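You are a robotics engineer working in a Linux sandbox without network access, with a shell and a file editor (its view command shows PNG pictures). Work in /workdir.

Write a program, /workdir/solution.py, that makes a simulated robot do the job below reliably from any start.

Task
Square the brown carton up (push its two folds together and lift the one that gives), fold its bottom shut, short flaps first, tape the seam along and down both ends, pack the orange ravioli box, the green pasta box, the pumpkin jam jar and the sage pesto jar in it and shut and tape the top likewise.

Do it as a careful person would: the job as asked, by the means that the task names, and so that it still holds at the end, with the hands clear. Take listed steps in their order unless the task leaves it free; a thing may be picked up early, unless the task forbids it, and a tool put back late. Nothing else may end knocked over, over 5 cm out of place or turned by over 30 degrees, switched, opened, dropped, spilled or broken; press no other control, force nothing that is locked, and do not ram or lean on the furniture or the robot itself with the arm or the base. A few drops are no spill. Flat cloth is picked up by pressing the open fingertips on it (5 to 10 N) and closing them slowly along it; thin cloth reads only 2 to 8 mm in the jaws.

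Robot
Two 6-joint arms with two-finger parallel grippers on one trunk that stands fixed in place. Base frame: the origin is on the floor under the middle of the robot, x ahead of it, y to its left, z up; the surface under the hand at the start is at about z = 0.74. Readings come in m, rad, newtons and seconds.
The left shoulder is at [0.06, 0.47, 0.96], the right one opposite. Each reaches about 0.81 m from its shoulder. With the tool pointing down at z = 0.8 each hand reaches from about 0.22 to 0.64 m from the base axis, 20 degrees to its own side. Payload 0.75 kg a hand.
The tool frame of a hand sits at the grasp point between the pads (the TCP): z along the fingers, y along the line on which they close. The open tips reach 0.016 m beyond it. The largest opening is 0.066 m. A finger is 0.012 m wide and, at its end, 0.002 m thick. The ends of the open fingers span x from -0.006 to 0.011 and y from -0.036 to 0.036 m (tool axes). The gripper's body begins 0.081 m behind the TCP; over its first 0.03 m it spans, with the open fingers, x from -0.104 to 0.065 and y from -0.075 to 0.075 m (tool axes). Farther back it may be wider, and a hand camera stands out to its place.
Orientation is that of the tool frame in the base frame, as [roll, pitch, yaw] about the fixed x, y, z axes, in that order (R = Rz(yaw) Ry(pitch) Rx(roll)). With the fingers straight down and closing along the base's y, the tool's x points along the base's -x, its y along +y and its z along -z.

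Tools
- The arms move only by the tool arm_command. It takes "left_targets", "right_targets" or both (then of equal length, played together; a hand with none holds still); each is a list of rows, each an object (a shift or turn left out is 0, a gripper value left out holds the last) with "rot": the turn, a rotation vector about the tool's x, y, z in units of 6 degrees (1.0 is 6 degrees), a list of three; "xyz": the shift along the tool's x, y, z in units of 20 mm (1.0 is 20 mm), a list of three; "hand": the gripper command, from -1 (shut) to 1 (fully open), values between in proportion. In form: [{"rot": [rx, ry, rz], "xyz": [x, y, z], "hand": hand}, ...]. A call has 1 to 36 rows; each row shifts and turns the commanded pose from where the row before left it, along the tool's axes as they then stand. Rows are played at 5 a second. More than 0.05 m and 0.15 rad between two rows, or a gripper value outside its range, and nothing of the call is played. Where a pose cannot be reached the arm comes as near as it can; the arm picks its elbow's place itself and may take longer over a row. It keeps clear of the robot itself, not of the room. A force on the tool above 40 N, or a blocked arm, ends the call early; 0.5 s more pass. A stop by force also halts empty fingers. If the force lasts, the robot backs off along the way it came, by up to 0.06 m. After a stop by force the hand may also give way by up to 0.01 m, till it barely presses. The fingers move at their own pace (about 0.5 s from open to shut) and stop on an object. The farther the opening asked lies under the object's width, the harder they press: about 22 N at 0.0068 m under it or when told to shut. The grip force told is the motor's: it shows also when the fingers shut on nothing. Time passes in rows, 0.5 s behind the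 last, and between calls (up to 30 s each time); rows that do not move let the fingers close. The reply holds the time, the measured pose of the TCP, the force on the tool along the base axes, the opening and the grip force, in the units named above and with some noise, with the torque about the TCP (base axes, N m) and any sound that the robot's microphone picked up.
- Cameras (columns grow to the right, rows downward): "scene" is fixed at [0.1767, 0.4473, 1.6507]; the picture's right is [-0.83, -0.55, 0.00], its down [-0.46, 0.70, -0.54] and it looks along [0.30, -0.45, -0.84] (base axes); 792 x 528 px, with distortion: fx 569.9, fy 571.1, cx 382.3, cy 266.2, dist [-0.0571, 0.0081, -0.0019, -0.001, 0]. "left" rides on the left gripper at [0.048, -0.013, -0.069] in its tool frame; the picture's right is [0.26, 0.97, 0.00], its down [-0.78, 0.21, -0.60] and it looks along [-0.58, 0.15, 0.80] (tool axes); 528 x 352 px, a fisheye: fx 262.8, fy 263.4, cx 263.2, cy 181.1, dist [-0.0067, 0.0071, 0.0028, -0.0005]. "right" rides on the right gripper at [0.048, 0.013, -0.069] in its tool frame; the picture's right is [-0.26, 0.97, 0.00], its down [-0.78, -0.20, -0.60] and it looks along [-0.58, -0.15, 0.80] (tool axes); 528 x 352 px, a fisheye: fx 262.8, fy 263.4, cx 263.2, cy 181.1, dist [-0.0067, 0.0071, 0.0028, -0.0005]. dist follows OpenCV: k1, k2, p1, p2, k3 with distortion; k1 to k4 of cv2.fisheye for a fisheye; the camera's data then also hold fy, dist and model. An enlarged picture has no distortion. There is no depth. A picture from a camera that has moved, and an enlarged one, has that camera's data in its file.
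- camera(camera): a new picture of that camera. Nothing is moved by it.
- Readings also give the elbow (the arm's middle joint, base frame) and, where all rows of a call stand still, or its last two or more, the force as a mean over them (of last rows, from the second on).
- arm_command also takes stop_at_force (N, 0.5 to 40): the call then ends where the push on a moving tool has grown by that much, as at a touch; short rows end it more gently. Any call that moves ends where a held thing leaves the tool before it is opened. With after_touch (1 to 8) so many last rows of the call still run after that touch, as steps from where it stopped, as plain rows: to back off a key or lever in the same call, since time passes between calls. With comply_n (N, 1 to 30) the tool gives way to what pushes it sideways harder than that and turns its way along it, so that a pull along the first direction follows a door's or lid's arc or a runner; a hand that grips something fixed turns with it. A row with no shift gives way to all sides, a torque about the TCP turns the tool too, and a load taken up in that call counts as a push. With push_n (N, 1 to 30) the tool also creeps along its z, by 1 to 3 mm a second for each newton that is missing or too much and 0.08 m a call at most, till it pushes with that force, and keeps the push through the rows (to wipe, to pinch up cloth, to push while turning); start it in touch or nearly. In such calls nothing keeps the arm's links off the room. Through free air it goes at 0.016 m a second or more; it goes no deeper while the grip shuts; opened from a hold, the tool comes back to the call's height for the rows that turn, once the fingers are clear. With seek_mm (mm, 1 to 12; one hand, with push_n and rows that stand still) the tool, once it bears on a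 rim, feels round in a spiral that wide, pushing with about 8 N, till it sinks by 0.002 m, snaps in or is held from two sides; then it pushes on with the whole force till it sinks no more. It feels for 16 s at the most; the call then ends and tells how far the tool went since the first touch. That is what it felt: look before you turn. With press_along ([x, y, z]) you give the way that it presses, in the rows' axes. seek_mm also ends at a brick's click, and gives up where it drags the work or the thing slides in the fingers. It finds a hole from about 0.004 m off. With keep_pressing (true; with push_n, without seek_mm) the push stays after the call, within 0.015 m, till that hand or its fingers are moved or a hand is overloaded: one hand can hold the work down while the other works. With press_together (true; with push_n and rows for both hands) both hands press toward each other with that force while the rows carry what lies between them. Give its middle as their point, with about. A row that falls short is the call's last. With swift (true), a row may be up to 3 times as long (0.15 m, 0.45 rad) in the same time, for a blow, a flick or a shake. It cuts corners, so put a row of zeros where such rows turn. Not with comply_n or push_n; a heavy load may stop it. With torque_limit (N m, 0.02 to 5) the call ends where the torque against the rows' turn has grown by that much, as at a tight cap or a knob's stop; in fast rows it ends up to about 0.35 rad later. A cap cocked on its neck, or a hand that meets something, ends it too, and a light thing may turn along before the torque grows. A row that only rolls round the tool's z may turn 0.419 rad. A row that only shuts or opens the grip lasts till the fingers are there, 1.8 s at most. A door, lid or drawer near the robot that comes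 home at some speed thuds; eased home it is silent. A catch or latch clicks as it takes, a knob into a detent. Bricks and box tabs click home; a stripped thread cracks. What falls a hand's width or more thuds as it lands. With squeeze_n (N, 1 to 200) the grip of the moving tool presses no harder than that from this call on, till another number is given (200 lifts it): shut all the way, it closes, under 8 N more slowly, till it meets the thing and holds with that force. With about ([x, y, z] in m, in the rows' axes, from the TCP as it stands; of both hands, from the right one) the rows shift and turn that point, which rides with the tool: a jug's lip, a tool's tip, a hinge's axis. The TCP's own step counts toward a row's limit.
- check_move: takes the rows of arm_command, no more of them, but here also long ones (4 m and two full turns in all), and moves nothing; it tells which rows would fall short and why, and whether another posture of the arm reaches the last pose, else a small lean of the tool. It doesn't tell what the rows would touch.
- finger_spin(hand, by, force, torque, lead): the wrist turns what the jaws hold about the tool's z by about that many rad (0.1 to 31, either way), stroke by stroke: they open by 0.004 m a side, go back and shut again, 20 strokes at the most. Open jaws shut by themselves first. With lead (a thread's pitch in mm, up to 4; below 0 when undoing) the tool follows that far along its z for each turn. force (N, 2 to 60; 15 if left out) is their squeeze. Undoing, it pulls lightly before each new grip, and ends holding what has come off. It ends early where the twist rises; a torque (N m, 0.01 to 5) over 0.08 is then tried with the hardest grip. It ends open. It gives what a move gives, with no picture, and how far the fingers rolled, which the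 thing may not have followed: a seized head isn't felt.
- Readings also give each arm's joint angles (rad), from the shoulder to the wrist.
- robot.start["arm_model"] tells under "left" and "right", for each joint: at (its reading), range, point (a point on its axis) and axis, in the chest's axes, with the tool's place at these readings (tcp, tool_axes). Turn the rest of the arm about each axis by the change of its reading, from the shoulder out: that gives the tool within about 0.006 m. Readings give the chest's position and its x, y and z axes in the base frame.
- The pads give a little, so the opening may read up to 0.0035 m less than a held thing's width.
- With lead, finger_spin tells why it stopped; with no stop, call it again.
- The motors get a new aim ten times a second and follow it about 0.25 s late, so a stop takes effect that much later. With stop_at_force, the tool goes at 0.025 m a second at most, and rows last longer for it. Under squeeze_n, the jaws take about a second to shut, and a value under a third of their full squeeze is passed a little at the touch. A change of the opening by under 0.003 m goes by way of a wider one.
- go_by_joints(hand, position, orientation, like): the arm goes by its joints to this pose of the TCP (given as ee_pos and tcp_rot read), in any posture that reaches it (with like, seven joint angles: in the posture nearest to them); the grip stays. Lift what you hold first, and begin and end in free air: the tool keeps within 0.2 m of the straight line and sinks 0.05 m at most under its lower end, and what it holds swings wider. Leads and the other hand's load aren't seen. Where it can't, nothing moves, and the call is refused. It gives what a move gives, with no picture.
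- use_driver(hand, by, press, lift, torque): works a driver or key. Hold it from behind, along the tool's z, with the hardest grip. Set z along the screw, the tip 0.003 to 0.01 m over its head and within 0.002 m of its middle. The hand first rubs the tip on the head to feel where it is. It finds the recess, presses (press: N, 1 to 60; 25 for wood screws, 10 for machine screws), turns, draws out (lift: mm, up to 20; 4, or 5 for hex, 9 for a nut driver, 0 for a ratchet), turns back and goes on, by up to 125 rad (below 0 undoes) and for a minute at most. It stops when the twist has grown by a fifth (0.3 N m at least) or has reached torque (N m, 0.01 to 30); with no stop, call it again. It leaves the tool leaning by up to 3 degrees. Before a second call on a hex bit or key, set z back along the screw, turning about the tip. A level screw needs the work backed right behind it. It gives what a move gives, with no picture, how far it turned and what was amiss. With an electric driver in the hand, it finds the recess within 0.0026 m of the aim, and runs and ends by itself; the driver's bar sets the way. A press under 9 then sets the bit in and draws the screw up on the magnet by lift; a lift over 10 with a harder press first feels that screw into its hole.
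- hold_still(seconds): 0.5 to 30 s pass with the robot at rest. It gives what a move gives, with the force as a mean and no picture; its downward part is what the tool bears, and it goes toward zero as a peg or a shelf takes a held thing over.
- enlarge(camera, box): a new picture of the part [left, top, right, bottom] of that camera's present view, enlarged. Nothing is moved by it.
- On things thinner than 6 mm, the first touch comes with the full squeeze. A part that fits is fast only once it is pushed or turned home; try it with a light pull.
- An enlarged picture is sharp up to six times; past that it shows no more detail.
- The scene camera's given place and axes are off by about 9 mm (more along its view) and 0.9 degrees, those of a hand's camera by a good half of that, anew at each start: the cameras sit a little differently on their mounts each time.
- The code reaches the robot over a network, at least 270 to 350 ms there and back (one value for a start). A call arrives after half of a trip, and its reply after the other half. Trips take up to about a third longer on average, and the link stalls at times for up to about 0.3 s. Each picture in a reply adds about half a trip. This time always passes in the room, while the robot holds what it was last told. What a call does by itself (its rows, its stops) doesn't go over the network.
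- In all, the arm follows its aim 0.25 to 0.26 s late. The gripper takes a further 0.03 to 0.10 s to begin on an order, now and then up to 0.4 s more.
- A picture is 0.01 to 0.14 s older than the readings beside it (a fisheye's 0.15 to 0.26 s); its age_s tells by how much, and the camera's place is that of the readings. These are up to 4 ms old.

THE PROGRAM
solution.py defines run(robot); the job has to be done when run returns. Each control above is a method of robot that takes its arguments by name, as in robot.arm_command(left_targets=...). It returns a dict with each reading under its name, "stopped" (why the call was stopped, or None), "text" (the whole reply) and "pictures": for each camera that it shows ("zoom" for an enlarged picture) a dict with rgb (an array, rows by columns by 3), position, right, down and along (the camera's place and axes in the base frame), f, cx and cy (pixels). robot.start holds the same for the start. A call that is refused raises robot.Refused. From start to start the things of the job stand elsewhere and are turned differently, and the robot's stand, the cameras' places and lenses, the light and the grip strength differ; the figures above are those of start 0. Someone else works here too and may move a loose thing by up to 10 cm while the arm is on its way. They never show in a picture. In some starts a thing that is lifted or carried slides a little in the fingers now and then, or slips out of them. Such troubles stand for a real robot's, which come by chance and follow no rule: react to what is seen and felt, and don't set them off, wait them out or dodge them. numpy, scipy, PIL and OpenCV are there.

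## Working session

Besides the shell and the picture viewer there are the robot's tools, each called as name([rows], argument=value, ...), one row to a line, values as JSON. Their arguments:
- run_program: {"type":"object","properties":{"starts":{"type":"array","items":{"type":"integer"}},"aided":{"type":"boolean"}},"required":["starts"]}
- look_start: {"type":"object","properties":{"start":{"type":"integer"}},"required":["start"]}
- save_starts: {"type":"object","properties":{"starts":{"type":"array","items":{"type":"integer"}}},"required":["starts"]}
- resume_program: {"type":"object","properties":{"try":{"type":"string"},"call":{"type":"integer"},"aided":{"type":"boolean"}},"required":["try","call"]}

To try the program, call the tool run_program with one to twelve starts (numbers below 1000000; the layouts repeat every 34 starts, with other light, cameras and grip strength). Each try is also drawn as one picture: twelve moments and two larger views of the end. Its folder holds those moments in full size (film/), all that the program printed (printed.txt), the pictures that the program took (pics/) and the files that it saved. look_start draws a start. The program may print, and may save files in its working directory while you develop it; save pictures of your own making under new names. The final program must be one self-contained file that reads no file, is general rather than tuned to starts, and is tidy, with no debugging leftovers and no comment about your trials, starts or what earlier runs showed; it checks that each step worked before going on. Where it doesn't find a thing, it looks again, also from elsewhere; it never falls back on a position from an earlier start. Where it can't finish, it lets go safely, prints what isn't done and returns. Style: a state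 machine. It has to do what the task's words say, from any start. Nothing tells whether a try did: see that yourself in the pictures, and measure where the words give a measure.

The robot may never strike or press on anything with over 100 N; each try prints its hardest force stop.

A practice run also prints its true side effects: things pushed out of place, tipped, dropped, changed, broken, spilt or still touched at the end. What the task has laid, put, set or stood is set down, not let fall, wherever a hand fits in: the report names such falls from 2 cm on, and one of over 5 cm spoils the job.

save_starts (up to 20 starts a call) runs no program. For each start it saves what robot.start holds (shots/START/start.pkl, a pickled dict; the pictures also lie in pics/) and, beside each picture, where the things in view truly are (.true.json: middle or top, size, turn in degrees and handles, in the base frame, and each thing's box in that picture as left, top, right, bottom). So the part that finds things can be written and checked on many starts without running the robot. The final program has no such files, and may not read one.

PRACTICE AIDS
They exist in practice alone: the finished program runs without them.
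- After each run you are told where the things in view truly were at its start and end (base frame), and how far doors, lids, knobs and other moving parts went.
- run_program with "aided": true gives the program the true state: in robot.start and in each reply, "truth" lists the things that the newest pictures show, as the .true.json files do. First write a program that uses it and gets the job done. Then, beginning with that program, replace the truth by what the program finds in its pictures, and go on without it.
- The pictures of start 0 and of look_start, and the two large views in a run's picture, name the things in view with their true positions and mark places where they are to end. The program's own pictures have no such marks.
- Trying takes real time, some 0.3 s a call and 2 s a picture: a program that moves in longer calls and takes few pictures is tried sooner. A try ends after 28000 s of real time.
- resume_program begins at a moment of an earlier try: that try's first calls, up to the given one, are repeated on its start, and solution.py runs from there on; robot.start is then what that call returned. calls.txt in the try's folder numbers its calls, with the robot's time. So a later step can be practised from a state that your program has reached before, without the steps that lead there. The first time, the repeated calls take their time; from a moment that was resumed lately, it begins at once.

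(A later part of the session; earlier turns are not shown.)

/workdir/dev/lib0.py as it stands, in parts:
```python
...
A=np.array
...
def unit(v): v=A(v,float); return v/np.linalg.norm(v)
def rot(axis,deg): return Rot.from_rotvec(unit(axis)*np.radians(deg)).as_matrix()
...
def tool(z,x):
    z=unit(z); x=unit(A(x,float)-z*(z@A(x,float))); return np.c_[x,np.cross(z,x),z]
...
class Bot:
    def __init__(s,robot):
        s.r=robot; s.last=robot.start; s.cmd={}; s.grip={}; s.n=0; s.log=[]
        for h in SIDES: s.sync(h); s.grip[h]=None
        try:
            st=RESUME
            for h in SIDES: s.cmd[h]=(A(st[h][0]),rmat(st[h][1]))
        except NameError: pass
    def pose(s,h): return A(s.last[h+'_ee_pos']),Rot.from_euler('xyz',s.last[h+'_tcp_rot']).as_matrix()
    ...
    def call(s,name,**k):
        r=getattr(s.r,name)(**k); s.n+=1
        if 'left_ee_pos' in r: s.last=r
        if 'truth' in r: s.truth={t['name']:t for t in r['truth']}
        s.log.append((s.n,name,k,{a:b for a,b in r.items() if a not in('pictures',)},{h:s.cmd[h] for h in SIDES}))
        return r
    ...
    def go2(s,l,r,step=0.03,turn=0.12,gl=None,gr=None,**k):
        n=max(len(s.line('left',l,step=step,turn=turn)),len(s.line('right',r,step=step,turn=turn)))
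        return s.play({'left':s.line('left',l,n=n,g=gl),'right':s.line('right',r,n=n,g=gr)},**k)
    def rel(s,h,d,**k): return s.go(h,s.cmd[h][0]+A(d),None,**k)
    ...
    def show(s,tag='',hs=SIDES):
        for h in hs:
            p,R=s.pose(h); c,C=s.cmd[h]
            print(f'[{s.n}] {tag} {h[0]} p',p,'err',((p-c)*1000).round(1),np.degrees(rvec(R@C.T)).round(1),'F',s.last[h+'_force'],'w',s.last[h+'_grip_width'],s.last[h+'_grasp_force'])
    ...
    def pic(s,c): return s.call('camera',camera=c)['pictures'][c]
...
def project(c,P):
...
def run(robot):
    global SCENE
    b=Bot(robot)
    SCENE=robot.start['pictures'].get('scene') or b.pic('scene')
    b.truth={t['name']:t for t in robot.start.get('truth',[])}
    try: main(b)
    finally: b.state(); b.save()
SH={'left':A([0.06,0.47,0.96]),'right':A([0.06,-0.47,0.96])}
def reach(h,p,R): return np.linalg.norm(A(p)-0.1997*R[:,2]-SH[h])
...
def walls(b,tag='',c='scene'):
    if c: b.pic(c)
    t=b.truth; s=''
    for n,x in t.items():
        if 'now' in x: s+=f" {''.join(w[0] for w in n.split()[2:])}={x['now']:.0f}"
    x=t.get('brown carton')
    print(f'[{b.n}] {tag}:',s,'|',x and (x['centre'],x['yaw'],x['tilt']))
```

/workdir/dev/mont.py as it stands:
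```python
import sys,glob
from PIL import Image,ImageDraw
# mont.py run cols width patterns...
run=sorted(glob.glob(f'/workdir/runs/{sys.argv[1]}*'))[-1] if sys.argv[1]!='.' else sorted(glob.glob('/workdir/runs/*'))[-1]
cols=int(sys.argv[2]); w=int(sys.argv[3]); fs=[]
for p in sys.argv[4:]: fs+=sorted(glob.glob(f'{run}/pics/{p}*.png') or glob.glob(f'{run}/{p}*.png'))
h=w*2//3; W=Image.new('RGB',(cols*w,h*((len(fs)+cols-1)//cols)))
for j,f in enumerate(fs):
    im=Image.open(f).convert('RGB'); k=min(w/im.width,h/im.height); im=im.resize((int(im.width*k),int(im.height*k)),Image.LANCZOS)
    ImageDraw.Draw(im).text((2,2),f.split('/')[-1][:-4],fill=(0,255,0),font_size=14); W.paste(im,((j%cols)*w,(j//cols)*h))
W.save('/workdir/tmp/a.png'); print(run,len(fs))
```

View /workdir/tmp/a.png

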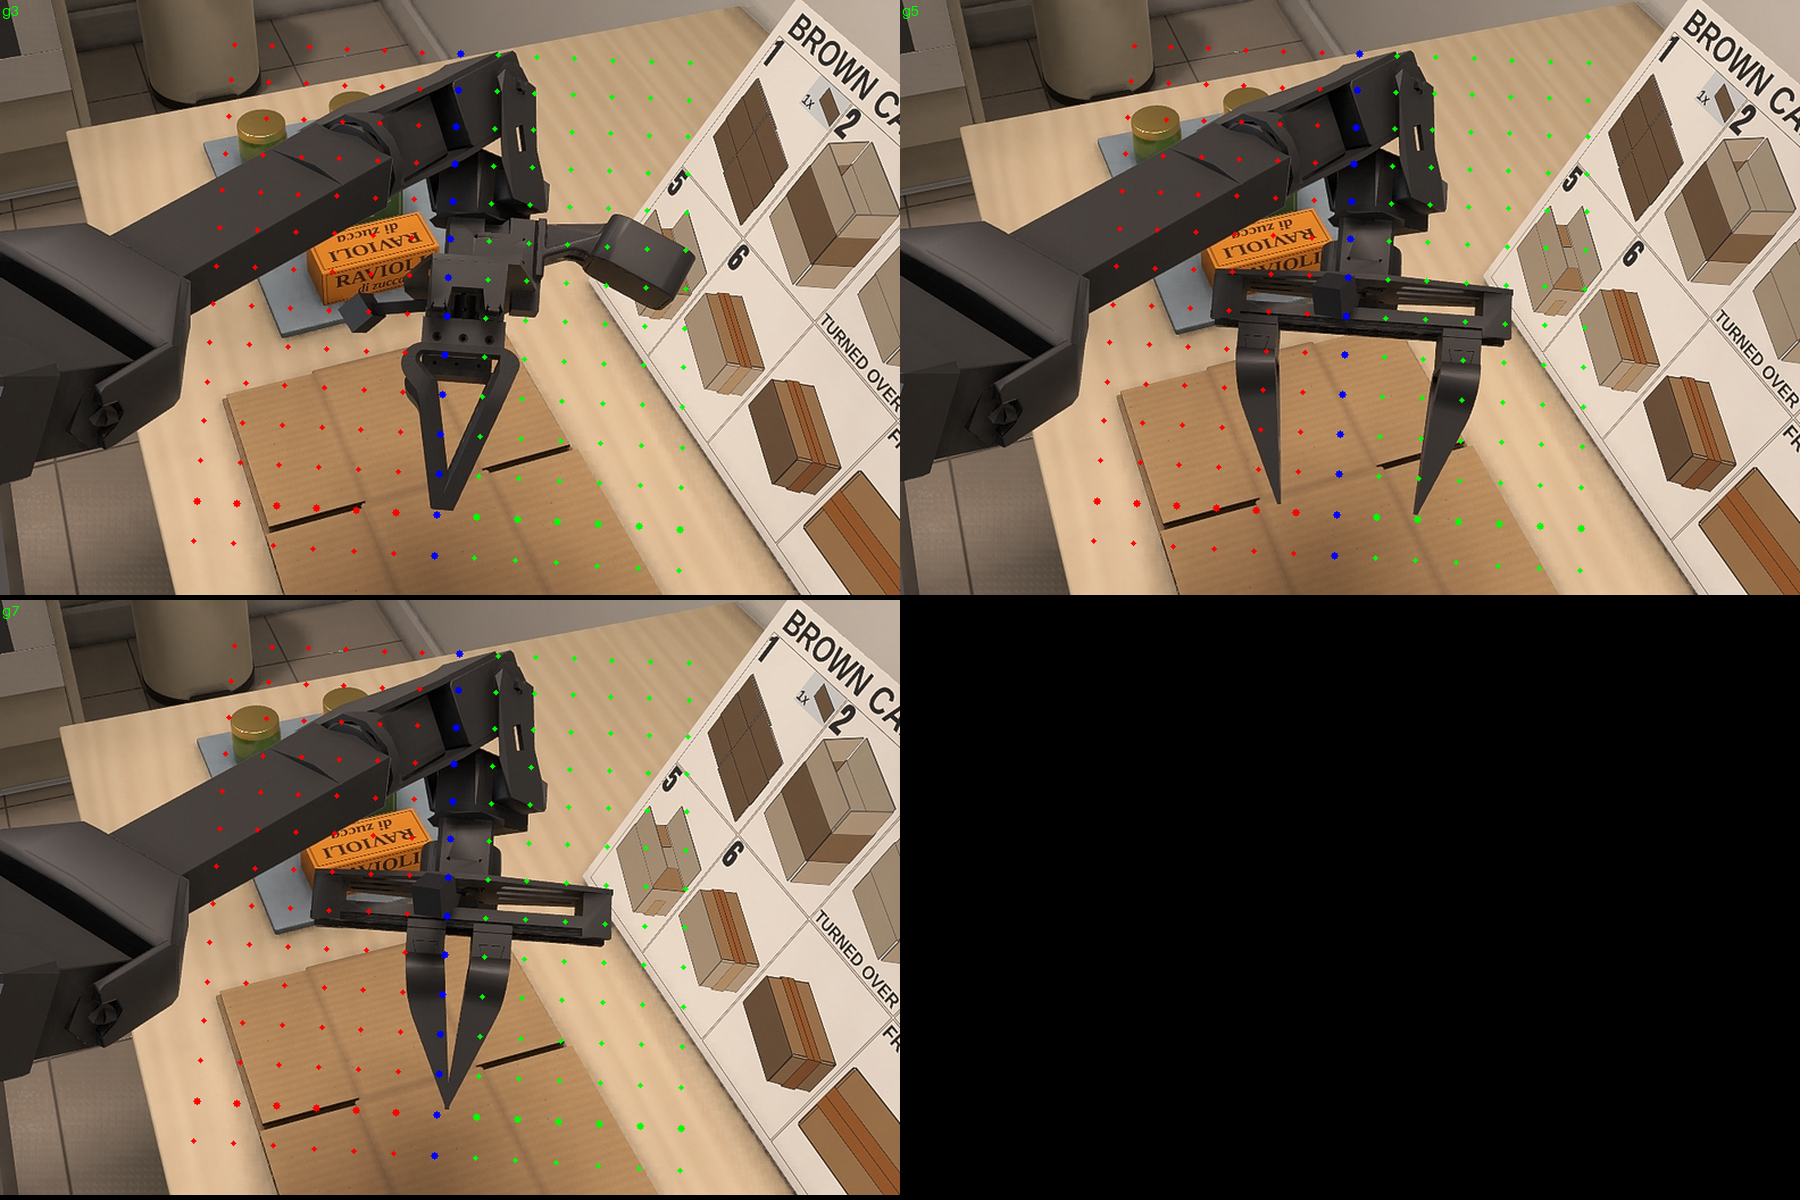

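```bash
cd /workdir
cat >> dev/lib0.py <<'E'
def lean(d,deg,x): return tool(-Z*np.cos(np.radians(deg))+unit(d)*np.sin(np.radians(deg)),x)
def tip(p,R): return A(p)-0.016*R[:,2]
def tipof(b,h): p,R=b.pose(h); return p+0.016*R[:,2]
E
cat > dev/e2.py <<'E'
def main(b):
    t=b.truth['brown carton']; c=A(t['centre']); c[2]=0.74; u=rot(Z,t['yaw']+90)@X; v=np.cross(Z,u)
    RL=lean(-v,18,v); RR=lean(v,10,-v)
    pl=c+v*0.13; pr=c-v*0.28
    print(reach('left',tip(pl,RL),RL),reach('right',tip(pr,RR),RR))
    b.go2((tip(pl+Z*0.15,RL),RL),(tip(pr+Z*0.15,RR),RR),gl=0.2,gr=0.2)
    b.go2((tip(pl+Z*0.01,RL),RL),(tip(pr+Z*0.01,RR),RR)); b.show('lo')
    for i in range(4):
        b.go2((b.cmd['left'][0]-Z*0.006,None),(b.cmd['right'][0]-Z*0.006,None),n=2); b.show('dn')
    b.pic('left'); b.pic('right')
    b.go2((b.cmd['left'][0]+Z*0.006,None),(b.cmd['right'][0]+Z*0.006,None),n=2); b.show('up')
    for i in range(6):
        b.go2((b.cmd['left'][0]-v*0.008,None),(b.cmd['right'][0]+v*0.008,None),n=2); b.show('in')
        if i>1: walls(b,'in')
    b.pic('left'); b.pic('right')
E
./mk dev/e2.py
```

```text
(no output)
```

run_program(starts=[2], aided=true)

```text
start 2: the program ran to its end; ended at 21 s after 21 calls; force stops 0; side effects: pc carton is still touched; pc carton back is still touched; pc carton left is still touched; picture: runs/007_start2/film.png
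truly, at the start (base frame, m): brown carton middle [0.475, -0.11, 0.742], turned -90.0 degrees; orange ravioli box middle [0.513, 0.098, 0.768], turned -179.0 degrees; brown carton inside top [0.43, -0.11, 0.818], turned -90.0 degrees; green pasta box middle [0.511, 0.193, 0.768], turned -179.0 degrees; pumpkin jam jar middle [0.557, 0.299, 0.772], turned -179.0 degrees; sage pesto jar middle [0.461, 0.297, 0.772], turned -179.0 degrees; brown carton left bottom flap middle [0.39, -0.075, 0.748], turned to 0.0 degrees (shut 90.0, open 0.0); brown carton front bottom flap middle [0.386, -0.11, 0.742], turned to 0.0 degrees (shut 90.0, open 0.0); brown carton back bottom flap middle [0.386, -0.26, 0.751], turned to 0.0 degrees (shut 90.0, open 0.0); brown carton left wall middle [0.475, -0.075, 0.748], turned to 2.0 degrees (shut 90.0, open 0.0); gift board middle [0.511, 0.203, 0.744], turned -179.0 degrees; brown carton right bottom flap middle [0.39, -0.295, 0.744], turned to -0.0 degrees (shut 90.0, open 0.0); brown carton back wall middle [0.475, -0.26, 0.751], turned to 178.0 degrees (shut 90.0, open 0.0); brown carton right wall middle [0.475, -0.295, 0.744], turned to 2.0 degrees (shut 90.0, open 0.0); brown carton left top flap middle [0.56, -0.075, 0.748], turned to 0.0 degrees (shut 90.0, open 0.0); brown carton front top flap middle [0.564, -0.11, 0.742], turned to 0.0 degrees (shut 90.0, open 0.0)
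truly, at the end (base frame, m): brown carton middle [0.482, -0.111, 0.743], turned -92.0 degrees; orange ravioli box middle [0.513, 0.098, 0.768], turned -179.0 degrees; brown carton inside top [0.438, -0.11, 0.82], turned -92.0 degrees; green pasta box middle [0.511, 0.193, 0.768], turned -179.0 degrees; pumpkin jam jar middle [0.557, 0.299, 0.772], turned -179.0 degrees; sage pesto jar middle [0.461, 0.297, 0.772], turned -179.0 degrees; brown carton right wall middle [0.477, -0.296, 0.744], turned to 2.0 degrees (shut 90.0, open 0.0); brown carton left wall middle [0.483, -0.076, 0.749], turned to 2.0 degrees (shut 90.0, open 0.0); brown carton left top flap middle [0.568, -0.078, 0.749], turned to 0.0 degrees (shut 90.0, open 0.0); brown carton right top flap middle [0.561, -0.298, 0.744], turned to 0.1 degrees (shut 90.0, open 0.0); brown carton back wall middle [0.478, -0.261, 0.751], turned to 178.0 degrees (shut 90.0, open 0.0); red tape gun middle [0.495, -0.49, 0.769], turned 0.0 degrees; brown carton right bottom flap middle [0.392, -0.293, 0.745], turned to -0.0 degrees (shut 90.0, open 0.0); brown carton left bottom flap middle [0.398, -0.073, 0.75], turned to 0.0 degrees (shut 90.0, open 0.0); brown carton front top flap middle [0.571, -0.113, 0.742], turned to 0.2 degrees (shut 90.0, open 0.0); brown carton back top flap middle [0.566, -0.263, 0.751], turned to 0.0 degrees (shut 90.0, open 0.0)
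truly, parts that move: brown carton left bottom flap turns from 90 (shut) to 0 (open) degrees: 0 at the start, 0 to 0 on the way, 0 at the end; brown carton front bottom flap turns from 90 (shut) to 0 (open) degrees: 0 at the start, 0 to 0 on the way, 0 at the end; brown carton back bottom flap turns from 90 (shut) to 0 (open) degrees: 0 at the start, 0 to 0 on the way, 0 at the end; brown carton left wall turns from 90 (shut) to 0 (open) degrees: 2 at the start, 2 to 2 on the way, 2 at the end; brown carton right bottom flap turns from 90 (shut) to 0 (open) degrees: -0 at the start, -0 to -0 on the way, -0 at the end; brown carton back wall turns from 90 (shut) to 0 (open) degrees: 178 at the start, 178 to 178 on the way, 178 at the end; brown carton right wall turns from 90 (shut) to 0 (open) degrees: 2 at the start, 2 to 2 on the way, 2 at the end; brown carton left top flap turns from 90 (shut) to 0 (open) degrees: 0 at the start, 0 to 0 on the way, 0 at the end
 0.7626] err [ 3.9 -1.  15.4] [-0.2 -0.7 -0.2] F [-0.1, 2.3, 15.2] w 0.0413 2.8
[5] dn r p [ 0.4787 -0.3903  0.7574] err [3.7 2.5 9.6] [ 0.7 -0.3 -0.2] F [-0.4, -1.9, 13.4] w 0.0393 0.1
[6] dn l p [0.4794 0.0238 0.7624] err [ 4.4 -1.1 21.2] [-0.4 -0.7 -0.4] F [0.0, 4.3, 23.4] w 0.0415 5.4
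[6] dn r p [ 0.4796 -0.3905  0.757 ] err [ 4.6  2.3 15.2] [ 0.7 -0.6 -0.3] F [-6.5, -3.6, 22.9] w 0.0379 0.1
[9] up l p [0.4793 0.0239 0.7625] err [ 4.3 -1.  15.3] [-0.5 -0.7 -0.3] F [-5.7, 8.7, 17.6] w 0.0415 4.6
[9] up r p [ 0.4794 -0.3905  0.7571] err [4.4 2.3 9.3] [ 0.8 -0.5 -0.3] F [-6.7, -3.3, 18.7] w 0.0385 0.2
[10] in l p [0.4811 0.022  0.7626] err [ 6.1  5.1 15.4] [-0.1 -0.7 -0.1] F [-18.7, 22.6, 16.4] w 0.0411 3.6
[10] in r p [ 0.4792 -0.3901  0.7573] err [ 4.2 -5.3  9.5] [ 0.6 -0.4 -1. ] F [-5.0, -8.2, 18.2] w 0.0389 0.0
[11] in l p [0.4852 0.0172 0.7626] err [10.2  8.3 15.4] [ 0.1 -1.1  0.1] F [-16.0, 23.0, 15.2] w 0.0406 2.6
[11] in r p [ 0.4791 -0.3894  0.7573] err [  4.1 -12.6   9.5] [ 0.3 -0.3 -1.8] F [-11.1, -14.3, 19.0] w 0.0391 0.1
[12] in l p [0.4884 0.0114 0.763 ] err [13.4 10.5 15.8] [ 0.2 -1.3  0.3] F [-16.8, 24.9, 15.7] w 0.0404 2.0
[12] in r p [ 0.4801 -0.3865  0.7574] err [  5.1 -17.7   9.6] [ 0.  -0.3 -2.4] F [-11.3, -17.1, 17.6] w 0.0396 0.0
[13] in:  lw=2 rw=2 ltf=0 rtf=-0 bw=178 rbf=-0 lbf=0 ftf=0 btf=0 | ([0.475, -0.11, 0.742], -90.0, 0)
[14] in l p [0.4909 0.0058 0.7629] err [15.9 12.9 15.7] [ 0.4 -1.2  0.8] F [-16.2, 27.0, 15.1] w 0.0405 0.9
[14] in r p [ 0.4814 -0.3783  0.7576] err [  6.4 -17.5   9.8] [-0.  -0.5 -2.4] F [-11.1, -17.1, 19.3] w 0.0396 0.0
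[15] in:  rw=2 lw=2 ltf=0 rtf=-0 bw=178 rbf=-0 lbf=0 ftf=0 btf=0 | ([0.476, -0.111, 0.742], -90.0, 0)
[16] in l p [0.4999 0.0056 0.7632] err [24.9 20.7 16. ] [ 0.9 -2.   0.9] F [-13.9, 30.7, 16.7] w 0.04 0.1
[16] in r p [ 0.4817 -0.3772  0.7575] err [  6.7 -24.4   9.7] [-0.2 -0.5 -2.6] F [-12.5, -21.8, 15.8] w 0.0396 0.0
[17] in:  rw=2 lw=2 ltf=0 rtf=-0 bw=178 rbf=-0 lbf=0 ftf=0 btf=0 | ([0.481, -0.111, 0.743], -92.0, 0)
[18] in l p [0.5031 0.0054 0.7629] err [28.1 28.5 15.7] [ 1.2 -2.3  1. ] F [-13.5, 33.2, 16.9] w 0.04 0.0
[18] in r p [ 0.4819 -0.3769  0.7573] err [  6.9 -32.1   9.5] [-0.6 -0.4 -2.8] F [-20.1, -27.2, 20.6] w 0.0396 0.0
[19] in:  rw=2 lw=2 ltf=0 rtf=0 bw=178 rbf=-0 lbf=0 ftf=0 btf=0 | ([0.482, -0.111, 0.743], -92.0, 0)
STATE 21 RESUME= {'left': ([0.475, -0.02306, 0.74722], [2.05186, 2.05186, -0.32498]), 'right': ([0.475, -0.34478, 0.74776], [-2.13016, 2.13016, 0.18636])}
```

```bash
cd /workdir; ls runs/007*/pics | grep png | tr '\n' ' '; python3 dev/mont.py . 3 600 '0?[1-9]_right' '0?[1-9]_left' '0[12]0_[lr]' 'film/11' 
```

```text
000_left.png 000_right.png 000_scene.png 008_left.png 009_right.png 015_scene.png 017_scene.png 019_scene.png 021_scene.png 022_left.png 023_right.png /workdir/runs/007_start2 5
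```

View /workdir/tmp/a.png

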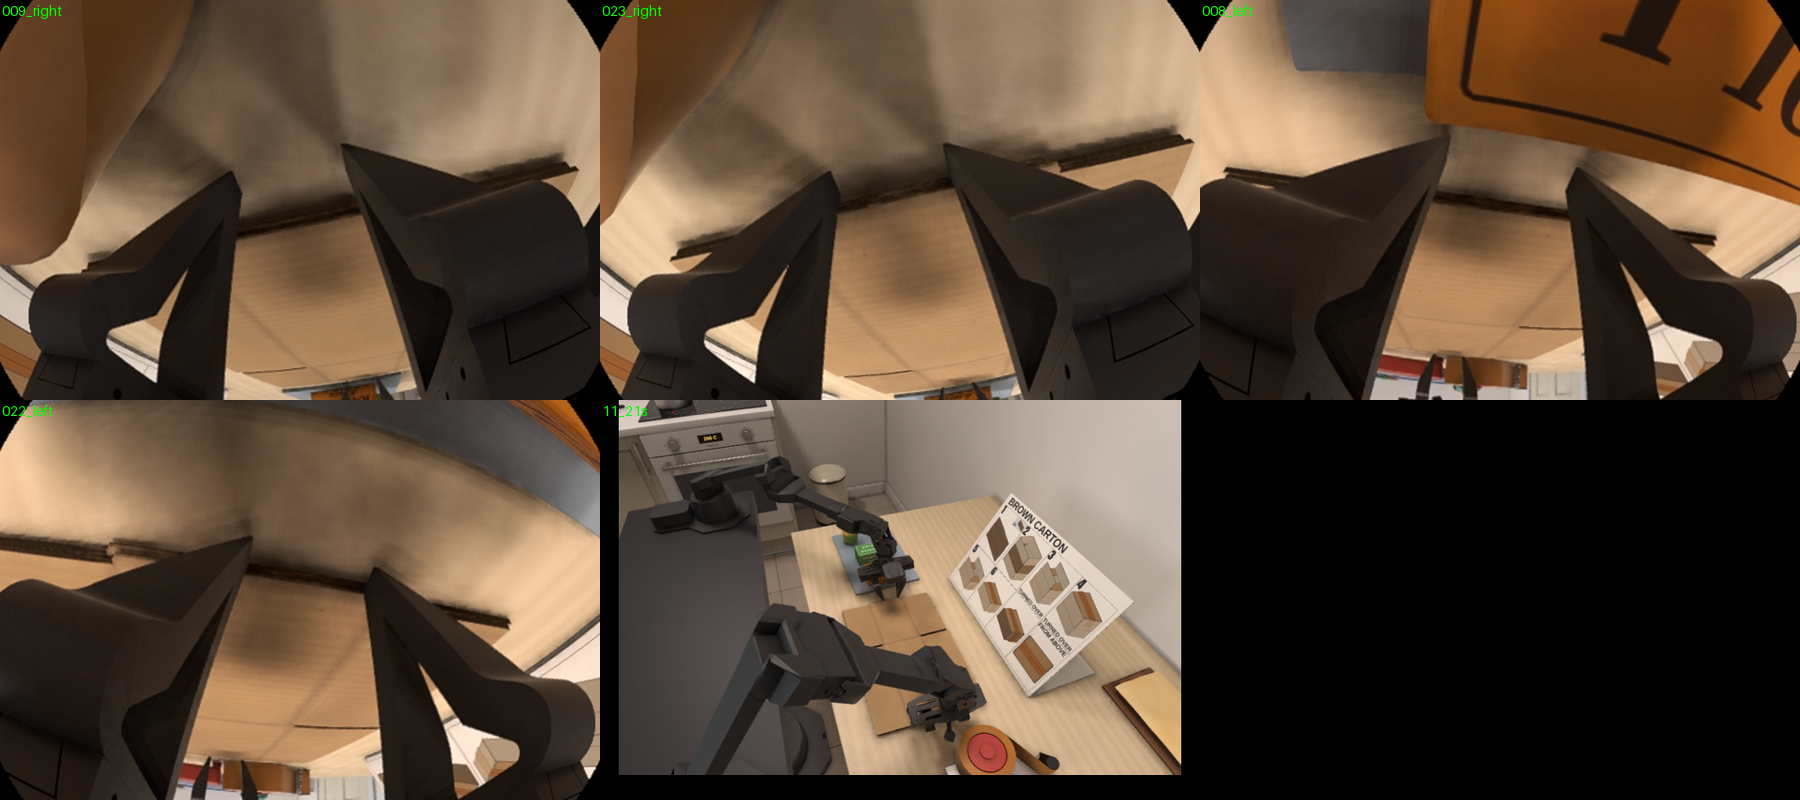

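```bash
cd /workdir; cat > mk <<'E'
#!/usr/bin/env python3
# mk [-r RUN CALL] files...
import sys,glob,pickle,py_compile,os
os.chdir('/workdir')
from scipy.spatial.transform import Rotation as Rot
a=sys.argv[1:]; head=''
if a[0]=='-r':
    run=sorted(glob.glob(f'runs/{a[1]}*'))[-1]; n=int(a[2]); a=a[3:]
    e=[e for e in pickle.load(open(run+'/log.pkl','rb')) if e[0]==n][0]
    st={h:(p.tolist(),Rot.from_matrix(R).as_rotvec().tolist()) for h,(p,R) in e[4].items()}
    if e[3].get('stopped'):
        for h in st:
            if h+'_targets' in e[2]: st[h]=(e[3][h+'_ee_pos'],Rot.from_euler('xyz',e[3][h+'_tcp_rot']).as_rotvec().tolist())
    st['n']=n; head=f'RESUME={st}\n'; print(run,e[1])
open('solution.py','w').write(head+open('dev/lib0.py').read()+''.join(open(f).read() for f in a))
py_compile.compile('solution.py',doraise=True)
E
sed -i "s/            for h in SIDES: s.cmd\[h\]=(A(st\[h\]\[0\]),rmat(st\[h\]\[1\]))/&\n            s.n=st['n']/; s/finally: b.state(); b.save()/finally: b.save()/; s/    SCENE=robot.start\['pictures'\].get('scene') or b.pic('scene')/    b.truth={t['name']:t for t in robot.start.get('truth',[])}/" dev/lib0.py
python3 - <<'E'
s=open('/workdir/dev/lib0.py').read()
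s=s.replace("""    b.truth={t['name']:t for t in robot.start.get('truth',[])}
    b.truth={t['name']:t for t in robot.start.get('truth',[])}
""","""    b.truth={t['name']:t for t in robot.start.get('truth',[])}
    SCENE=robot.start['pictures'].get('scene') or b.pic('scene')
""")
open('/workdir/dev/lib0.py','w').write(s)
E
cat > dev/e4.py <<'E'
def main(b):
    u,v=X,Y
    RR=b.cmd['right'][1]; p0=b.cmd['right'][0]; l0,L0=b.cmd['left']
    for th in (4,8,14,22,32,45,60,75,90):
        a=np.radians(th); RL=lean(-v,18+max(0,th-30)/60*30,v)
        pl=tip(l0+0.016*L0[:,2]+v*min(th/20,1)*0.02+Z*min(th/20,1)*0.008,RL)
        b.go2((pl,RL),(p0+0.14*((1-np.cos(a))*v+np.sin(a)*Z)+Z*0.008-v*min(th/20,1)*0.02,None),step=0.008); b.show(f'{th}'); 
        if th in(8,22,45,90): walls(b,th)
    b.pic('left'); b.pic('right')
    b.rel('right',[0,-0.06,0.06],step=0.01); walls(b,'free')
    b.call('hold_still',seconds=5); walls(b,'free')
E
./mk -r 007 16 dev/e4.py
```

```text
runs/007_start2 arm_command
```

resume_program(try="runs/007_start2", call=16, aided=true)

```text
start 2: the program ran to its end; ended at 47 s after 20 calls; force stops 1, the hardest at 40 N; side effects: pc ravioli is still touched; picture: runs/008_start2/film.png
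truly, at the start (base frame, m): brown carton middle [0.475, -0.11, 0.742], turned -90.0 degrees; orange ravioli box middle [0.513, 0.098, 0.768], turned -179.0 degrees; brown carton inside top [0.43, -0.11, 0.818], turned -90.0 degrees; green pasta box middle [0.511, 0.193, 0.768], turned -179.0 degrees; pumpkin jam jar middle [0.557, 0.299, 0.772], turned -179.0 degrees; sage pesto jar middle [0.461, 0.297, 0.772], turned -179.0 degrees; brown carton left bottom flap middle [0.39, -0.075, 0.748], turned to 0.0 degrees (shut 90.0, open 0.0); brown carton front bottom flap middle [0.386, -0.11, 0.742], turned to 0.0 degrees (shut 90.0, open 0.0); brown carton back bottom flap middle [0.386, -0.26, 0.751], turned to 0.0 degrees (shut 90.0, open 0.0); brown carton left wall middle [0.475, -0.075, 0.748], turned to 2.0 degrees (shut 90.0, open 0.0); gift board middle [0.511, 0.203, 0.744], turned -179.0 degrees; brown carton right bottom flap middle [0.39, -0.295, 0.744], turned to -0.0 degrees (shut 90.0, open 0.0); brown carton back wall middle [0.475, -0.26, 0.751], turned to 178.0 degrees (shut 90.0, open 0.0); brown carton right wall middle [0.475, -0.295, 0.744], turned to 2.0 degrees (shut 90.0, open 0.0); brown carton left top flap middle [0.56, -0.075, 0.748], turned to 0.0 degrees (shut 90.0, open 0.0); brown carton front top flap middle [0.564, -0.11, 0.742], turned to 0.0 degrees (shut 90.0, open 0.0)
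truly, at the end (base frame, m): orange ravioli box middle [0.516, 0.093, 0.768], turned -179.0 degrees; brown carton inside top [0.436, -0.107, 0.818], turned -95.0 degrees; green pasta box middle [0.511, 0.192, 0.768], turned -179.0 degrees; pumpkin jam jar middle [0.557, 0.298, 0.772], turned -179.0 degrees; sage pesto jar middle [0.461, 0.296, 0.772], turned -179.0 degrees; brown carton left wall middle [0.485, -0.059, 0.791], turned to 37.8 degrees (shut 90.0, open 0.0); brown carton left top flap middle [0.57, -0.067, 0.791], turned to -0.1 degrees (shut 90.0, open 0.0); brown carton left bottom flap middle [0.4, -0.051, 0.791], turned to 0.0 degrees (shut 90.0, open 0.0); brown carton back wall middle [0.469, -0.229, 0.838], turned to 142.2 degrees (shut 90.0, open 0.0); brown carton back top flap middle [0.557, -0.237, 0.838], turned to 0.0 degrees (shut 90.0, open 0.0); brown carton right wall middle [0.464, -0.281, 0.788], turned to 37.8 degrees (shut 90.0, open 0.0); brown carton back bottom flap middle [0.381, -0.221, 0.838], turned to 0.0 degrees (shut 90.0, open 0.0); brown carton front bottom flap middle [0.392, -0.103, 0.743], turned to 1.2 degrees (shut 90.0, open 0.0); brown carton right top flap middle [0.549, -0.288, 0.788], turned to 0.3 degrees (shut 90.0, open 0.0); brown carton right bottom flap middle [0.38, -0.273, 0.788], turned to -0.0 degrees (shut 90.0, open 0.0); gift board middle [0.511, 0.202, 0.744], turned -179.0 degrees
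truly, parts that move: brown carton left bottom flap turns from 90 (shut) to 0 (open) degrees: 0 at the start, 0 to 0 on the way, 0 at the end; brown carton front bottom flap turns from 90 (shut) to 0 (open) degrees: 0 at the start, 0 to 1.2 on the way, 1.2 at the end; brown carton back bottom flap turns from 90 (shut) to 0 (open) degrees: 0 at the start, 0 to 0 on the way, 0 at the end; brown carton left wall turns from 90 (shut) to 0 (open) degrees: 2 at the start, 2 to 93.5 on the way, 37.8 at the end; brown carton right bottom flap turns from 90 (shut) to 0 (open) degrees: -0 at the start, -0 to -0 on the way, -0 at the end; brown carton back wall turns from 90 (shut) to 0 (open) degrees: 178 at the start, 86.5 to 178 on the way, 142.2 at the end; brown carton right wall turns from 90 (shut) to 0 (open) degrees: 2 at the start, 2 to 93.5 on the way, 37.8 at the end; brown carton left top flap turns from 90 (shut) to 0 (open) degrees: 0 at the start, -0.1 to 0 on the way, -0.1 at the end
 -15.5, -1.0] w 0.0402 1.5
[19] 8 l p [0.4966 0.0065 0.7631] err [21.6 13.6 12.7] [ 0.4 -1.6  1.3] F [15.9, -1.6, 14.1] w 0.0397 0.1
[19] 8 r p [ 0.4742 -0.376   0.7608] err [ -0.8 -16.6 -14.4] [-0.4  1.8 -2.3] F [7.8, -12.3, -6.9] w 0.0399 1.0
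[20] 8:  lw=2 ltf=-0 bw=178 rbf=-0 lbf=0 ftf=0 btf=0 bbf=0 fbf=0 | ([0.472, -0.11, 0.744], -91.0, 1)
[21] 14 l p [0.4922 0.0084 0.7631] err [17.2  9.5 10.3] [ 0.1 -1.2  1.6] F [16.6, -5.1, 12.4] w 0.0398 0.1
[21] 14 r p [ 0.474  -0.3736  0.7762] err [ -1.  -11.  -13.4] [-0.2  1.7 -1.7] F [9.9, -7.9, -5.7] w 0.0401 0.5
[22] 22 l p [0.4876 0.0106 0.763 ] err [12.6  5.7  7.8] [ 0.  -0.6  1.6] F [15.1, -8.5, 9.1] w 0.0399 0.0
[22] 22 r p [ 0.4704 -0.3701  0.7936] err [ -4.6  -7.5 -14.6] [-0.1  2.2 -1. ] F [3.2, -5.8, -5.6] w 0.0401 0.1
[23] 22:  rw=2 lw=2 ltf=-0 bw=178 rbf=-0 ftf=0 lbf=0 btf=0 bbf=0 | ([0.464, -0.106, 0.753], -90.0, 5)
[24] 32 l p [0.4882 0.013  0.7629] err [13.2  7.8  7.8] [ 0.4 -0.7  1.9] F [14.4, -4.9, 10.4] w 0.0401 0.1
[24] 32 r p [ 0.4707 -0.3643  0.815 ] err [ -4.3 -12.8 -14.9] [-0.6  2.4 -1. ] F [-1.0, -10.9, -5.3] w 0.0396 0.0
[25] 45 l p [0.494  0.0207 0.7639] err [19.  13.8  9.5] [ 0.7 -0.7  2. ] F [13.6, 2.4, 12.9] w 0.0401 0.1
[25] 45 r p [ 0.4733 -0.353   0.8404] err [ -1.7 -21.2 -14.4] [-1.3  2.1 -1.6] F [-1.7, -15.3, -4.1] w 0.0396 0.0
[26] 45:  rw=2 lw=2 ltf=-0 rtf=0 bw=178 rbf=-0 ftf=0 lbf=0 btf=0 bbf=0 | ([0.468, -0.096, 0.768], -91.0, 12)
[27] 60 l p [0.4988 0.0258 0.7661] err [23.8 17.1 12.7] [ 0.4 -0.4  3.2] F [13.4, 6.4, 15.9] w 0.0398 0.1
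[27] 60 r p [ 0.4813 -0.3438  0.864 ] err [  6.3 -41.  -13. ] [-2.5  1.3 -1.6] F [-2.7, -27.2, 0.1] w 0.0396 0.1
  STOP 28 stopped in row 5 (right hand): the force on the tool passed its limit at 40 N (the readings are from after the stop); the commanded pose is now the measured one
[28] 75 l p [0.5013 0.0263 0.7727] err [0. 0. 0.] [0. 0. 0.] F [-7.7, 4.7, 3.4] w 0.0401 0.1
[28] 75 r p [ 0.4953 -0.3445  0.8835] err [0. 0. 0.] [0. 0. 0.] F [3.4, 1.5, 2.3] w 0.0399 0.0
[29] 90 l p [0.5023 0.0158 0.7882] err [27.3  3.9 37.5] [-1.8 -3.6  1.3] F [5.7, 7.1, 21.3] w 0.0399 0.3
[29] 90 r p [ 0.4762 -0.2384  0.9005] err [ 1.2 -5.6  4.7] [ 0.2 -0.8 -0.5] F [-9.6, -8.0, 1.7] w 0.0403 0.1
[30] 90:  lw=93 rw=93 ltf=-0 rtf=0 lbf=0 bw=87 rbf=-0 btf=0 ftf=1 bbf=0 | ([0.478, -0.111, 0.756], -93.0, 7)
[34] free:  lw=38 ltf=-0 lbf=0 bw=142 btf=0 rw=38 bbf=0 fbf=1 rtf=0 rbf=-0 | None
[36] free:  lw=38 ltf=-0 lbf=0 bw=142 btf=0 rw=38 bbf=0 fbf=1 rtf=0 rbf=-0 | None
```

```bash
cd /workdir; python3 dev/mont.py . 3 600 '0??_scene' '0??_left' '0??_right' 
```

```text
/workdir/runs/008_start2 9
```

View /workdir/tmp/a.png

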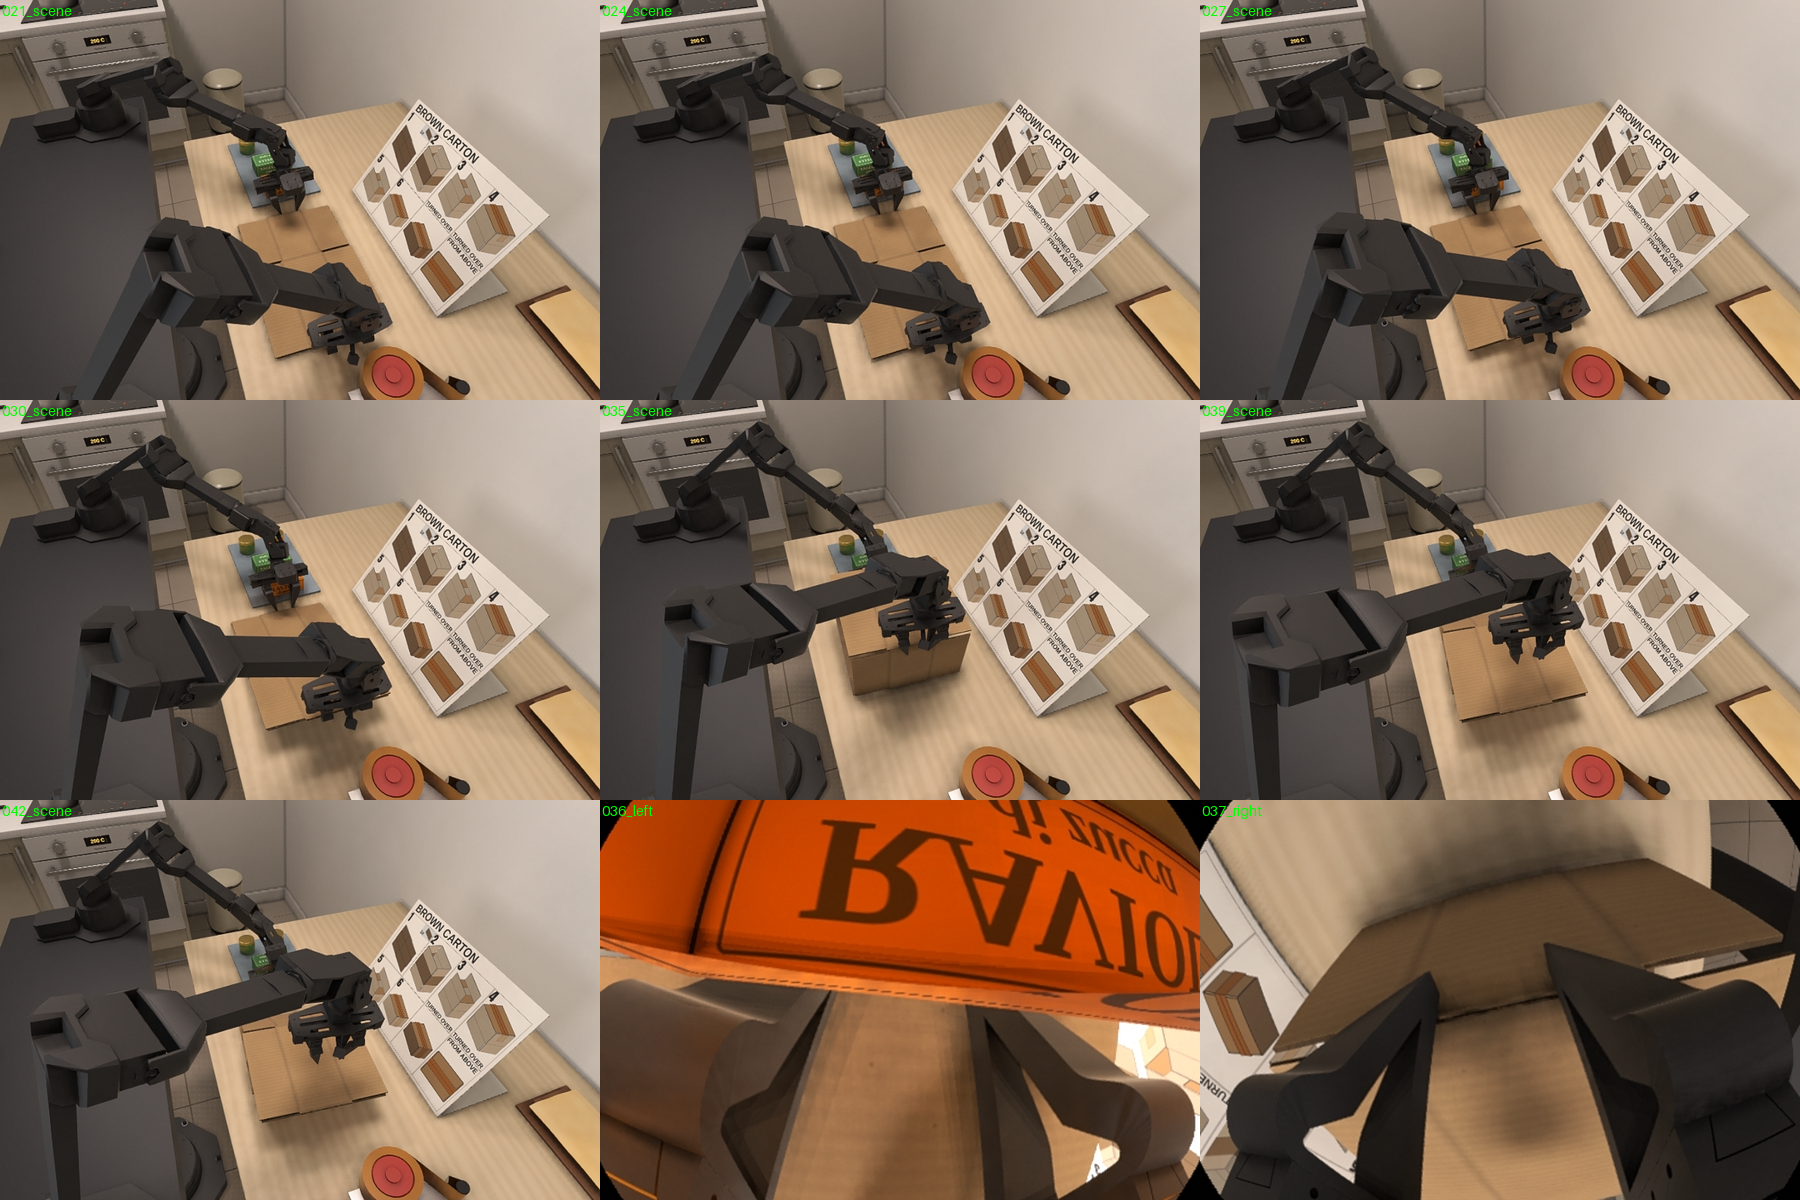

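```bash
cd /workdir
cat > dev/ortho.py <<'E'
import sys,json; sys.path.insert(0,'/workdir/dev')
from lib0 import *
def load(f):
    c=json.load(open(f.replace('.png','.json'))); c['rgb']=cv2.imread(f)[:,:,::-1]; return c
def ortho(c,o,ex,ey,w,h,res):
    i,j=np.meshgrid(np.arange(-w/2,w/2,res),np.arange(h/2,-h/2,-res))
    P=A(o)+i[...,None]*ex+j[...,None]*ey; uv=project(c,P.reshape(-1,3)).reshape(*i.shape,2).astype(np.float32)
    return cv2.remap(np.ascontiguousarray(c['rgb']),uv[...,0],uv[...,1],cv2.INTER_CUBIC)
def grid(im,res,step=0.02):
    h,w=im.shape[:2]; s=step/res
    for a in range(-30,31):
        for b in range(-30,31):
            cv2.circle(im,(int(w/2+a*s),int(h/2+b*s)),2 if a and b else 3,(0,0,255) if a and b else (0,200,0),-1)
    return im
E
python3 - <<'E'
import sys; sys.path.insert(0,'/workdir/dev')
from ortho import *
ex=rot(Z,12)@X; ey=np.cross(Z,ex)
ims=[]
for f,z in (('027_zoom',0.793),('010_right',0.793),('013_right',0.793),('027_zoom',0.743)):
    c=load(f'/workdir/runs/004_start33/pics/{f}.png')
    ims.append(grid(ortho(c,[0.424,-0.495,z],ex,ey,0.38,0.18,0.0004),0.0004))
cv2.imwrite('/workdir/tmp/a.png',np.vstack([np.hstack(ims[:2]),np.hstack(ims[2:])])[:,:,::-1])
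E
```

```text
(no output)
```

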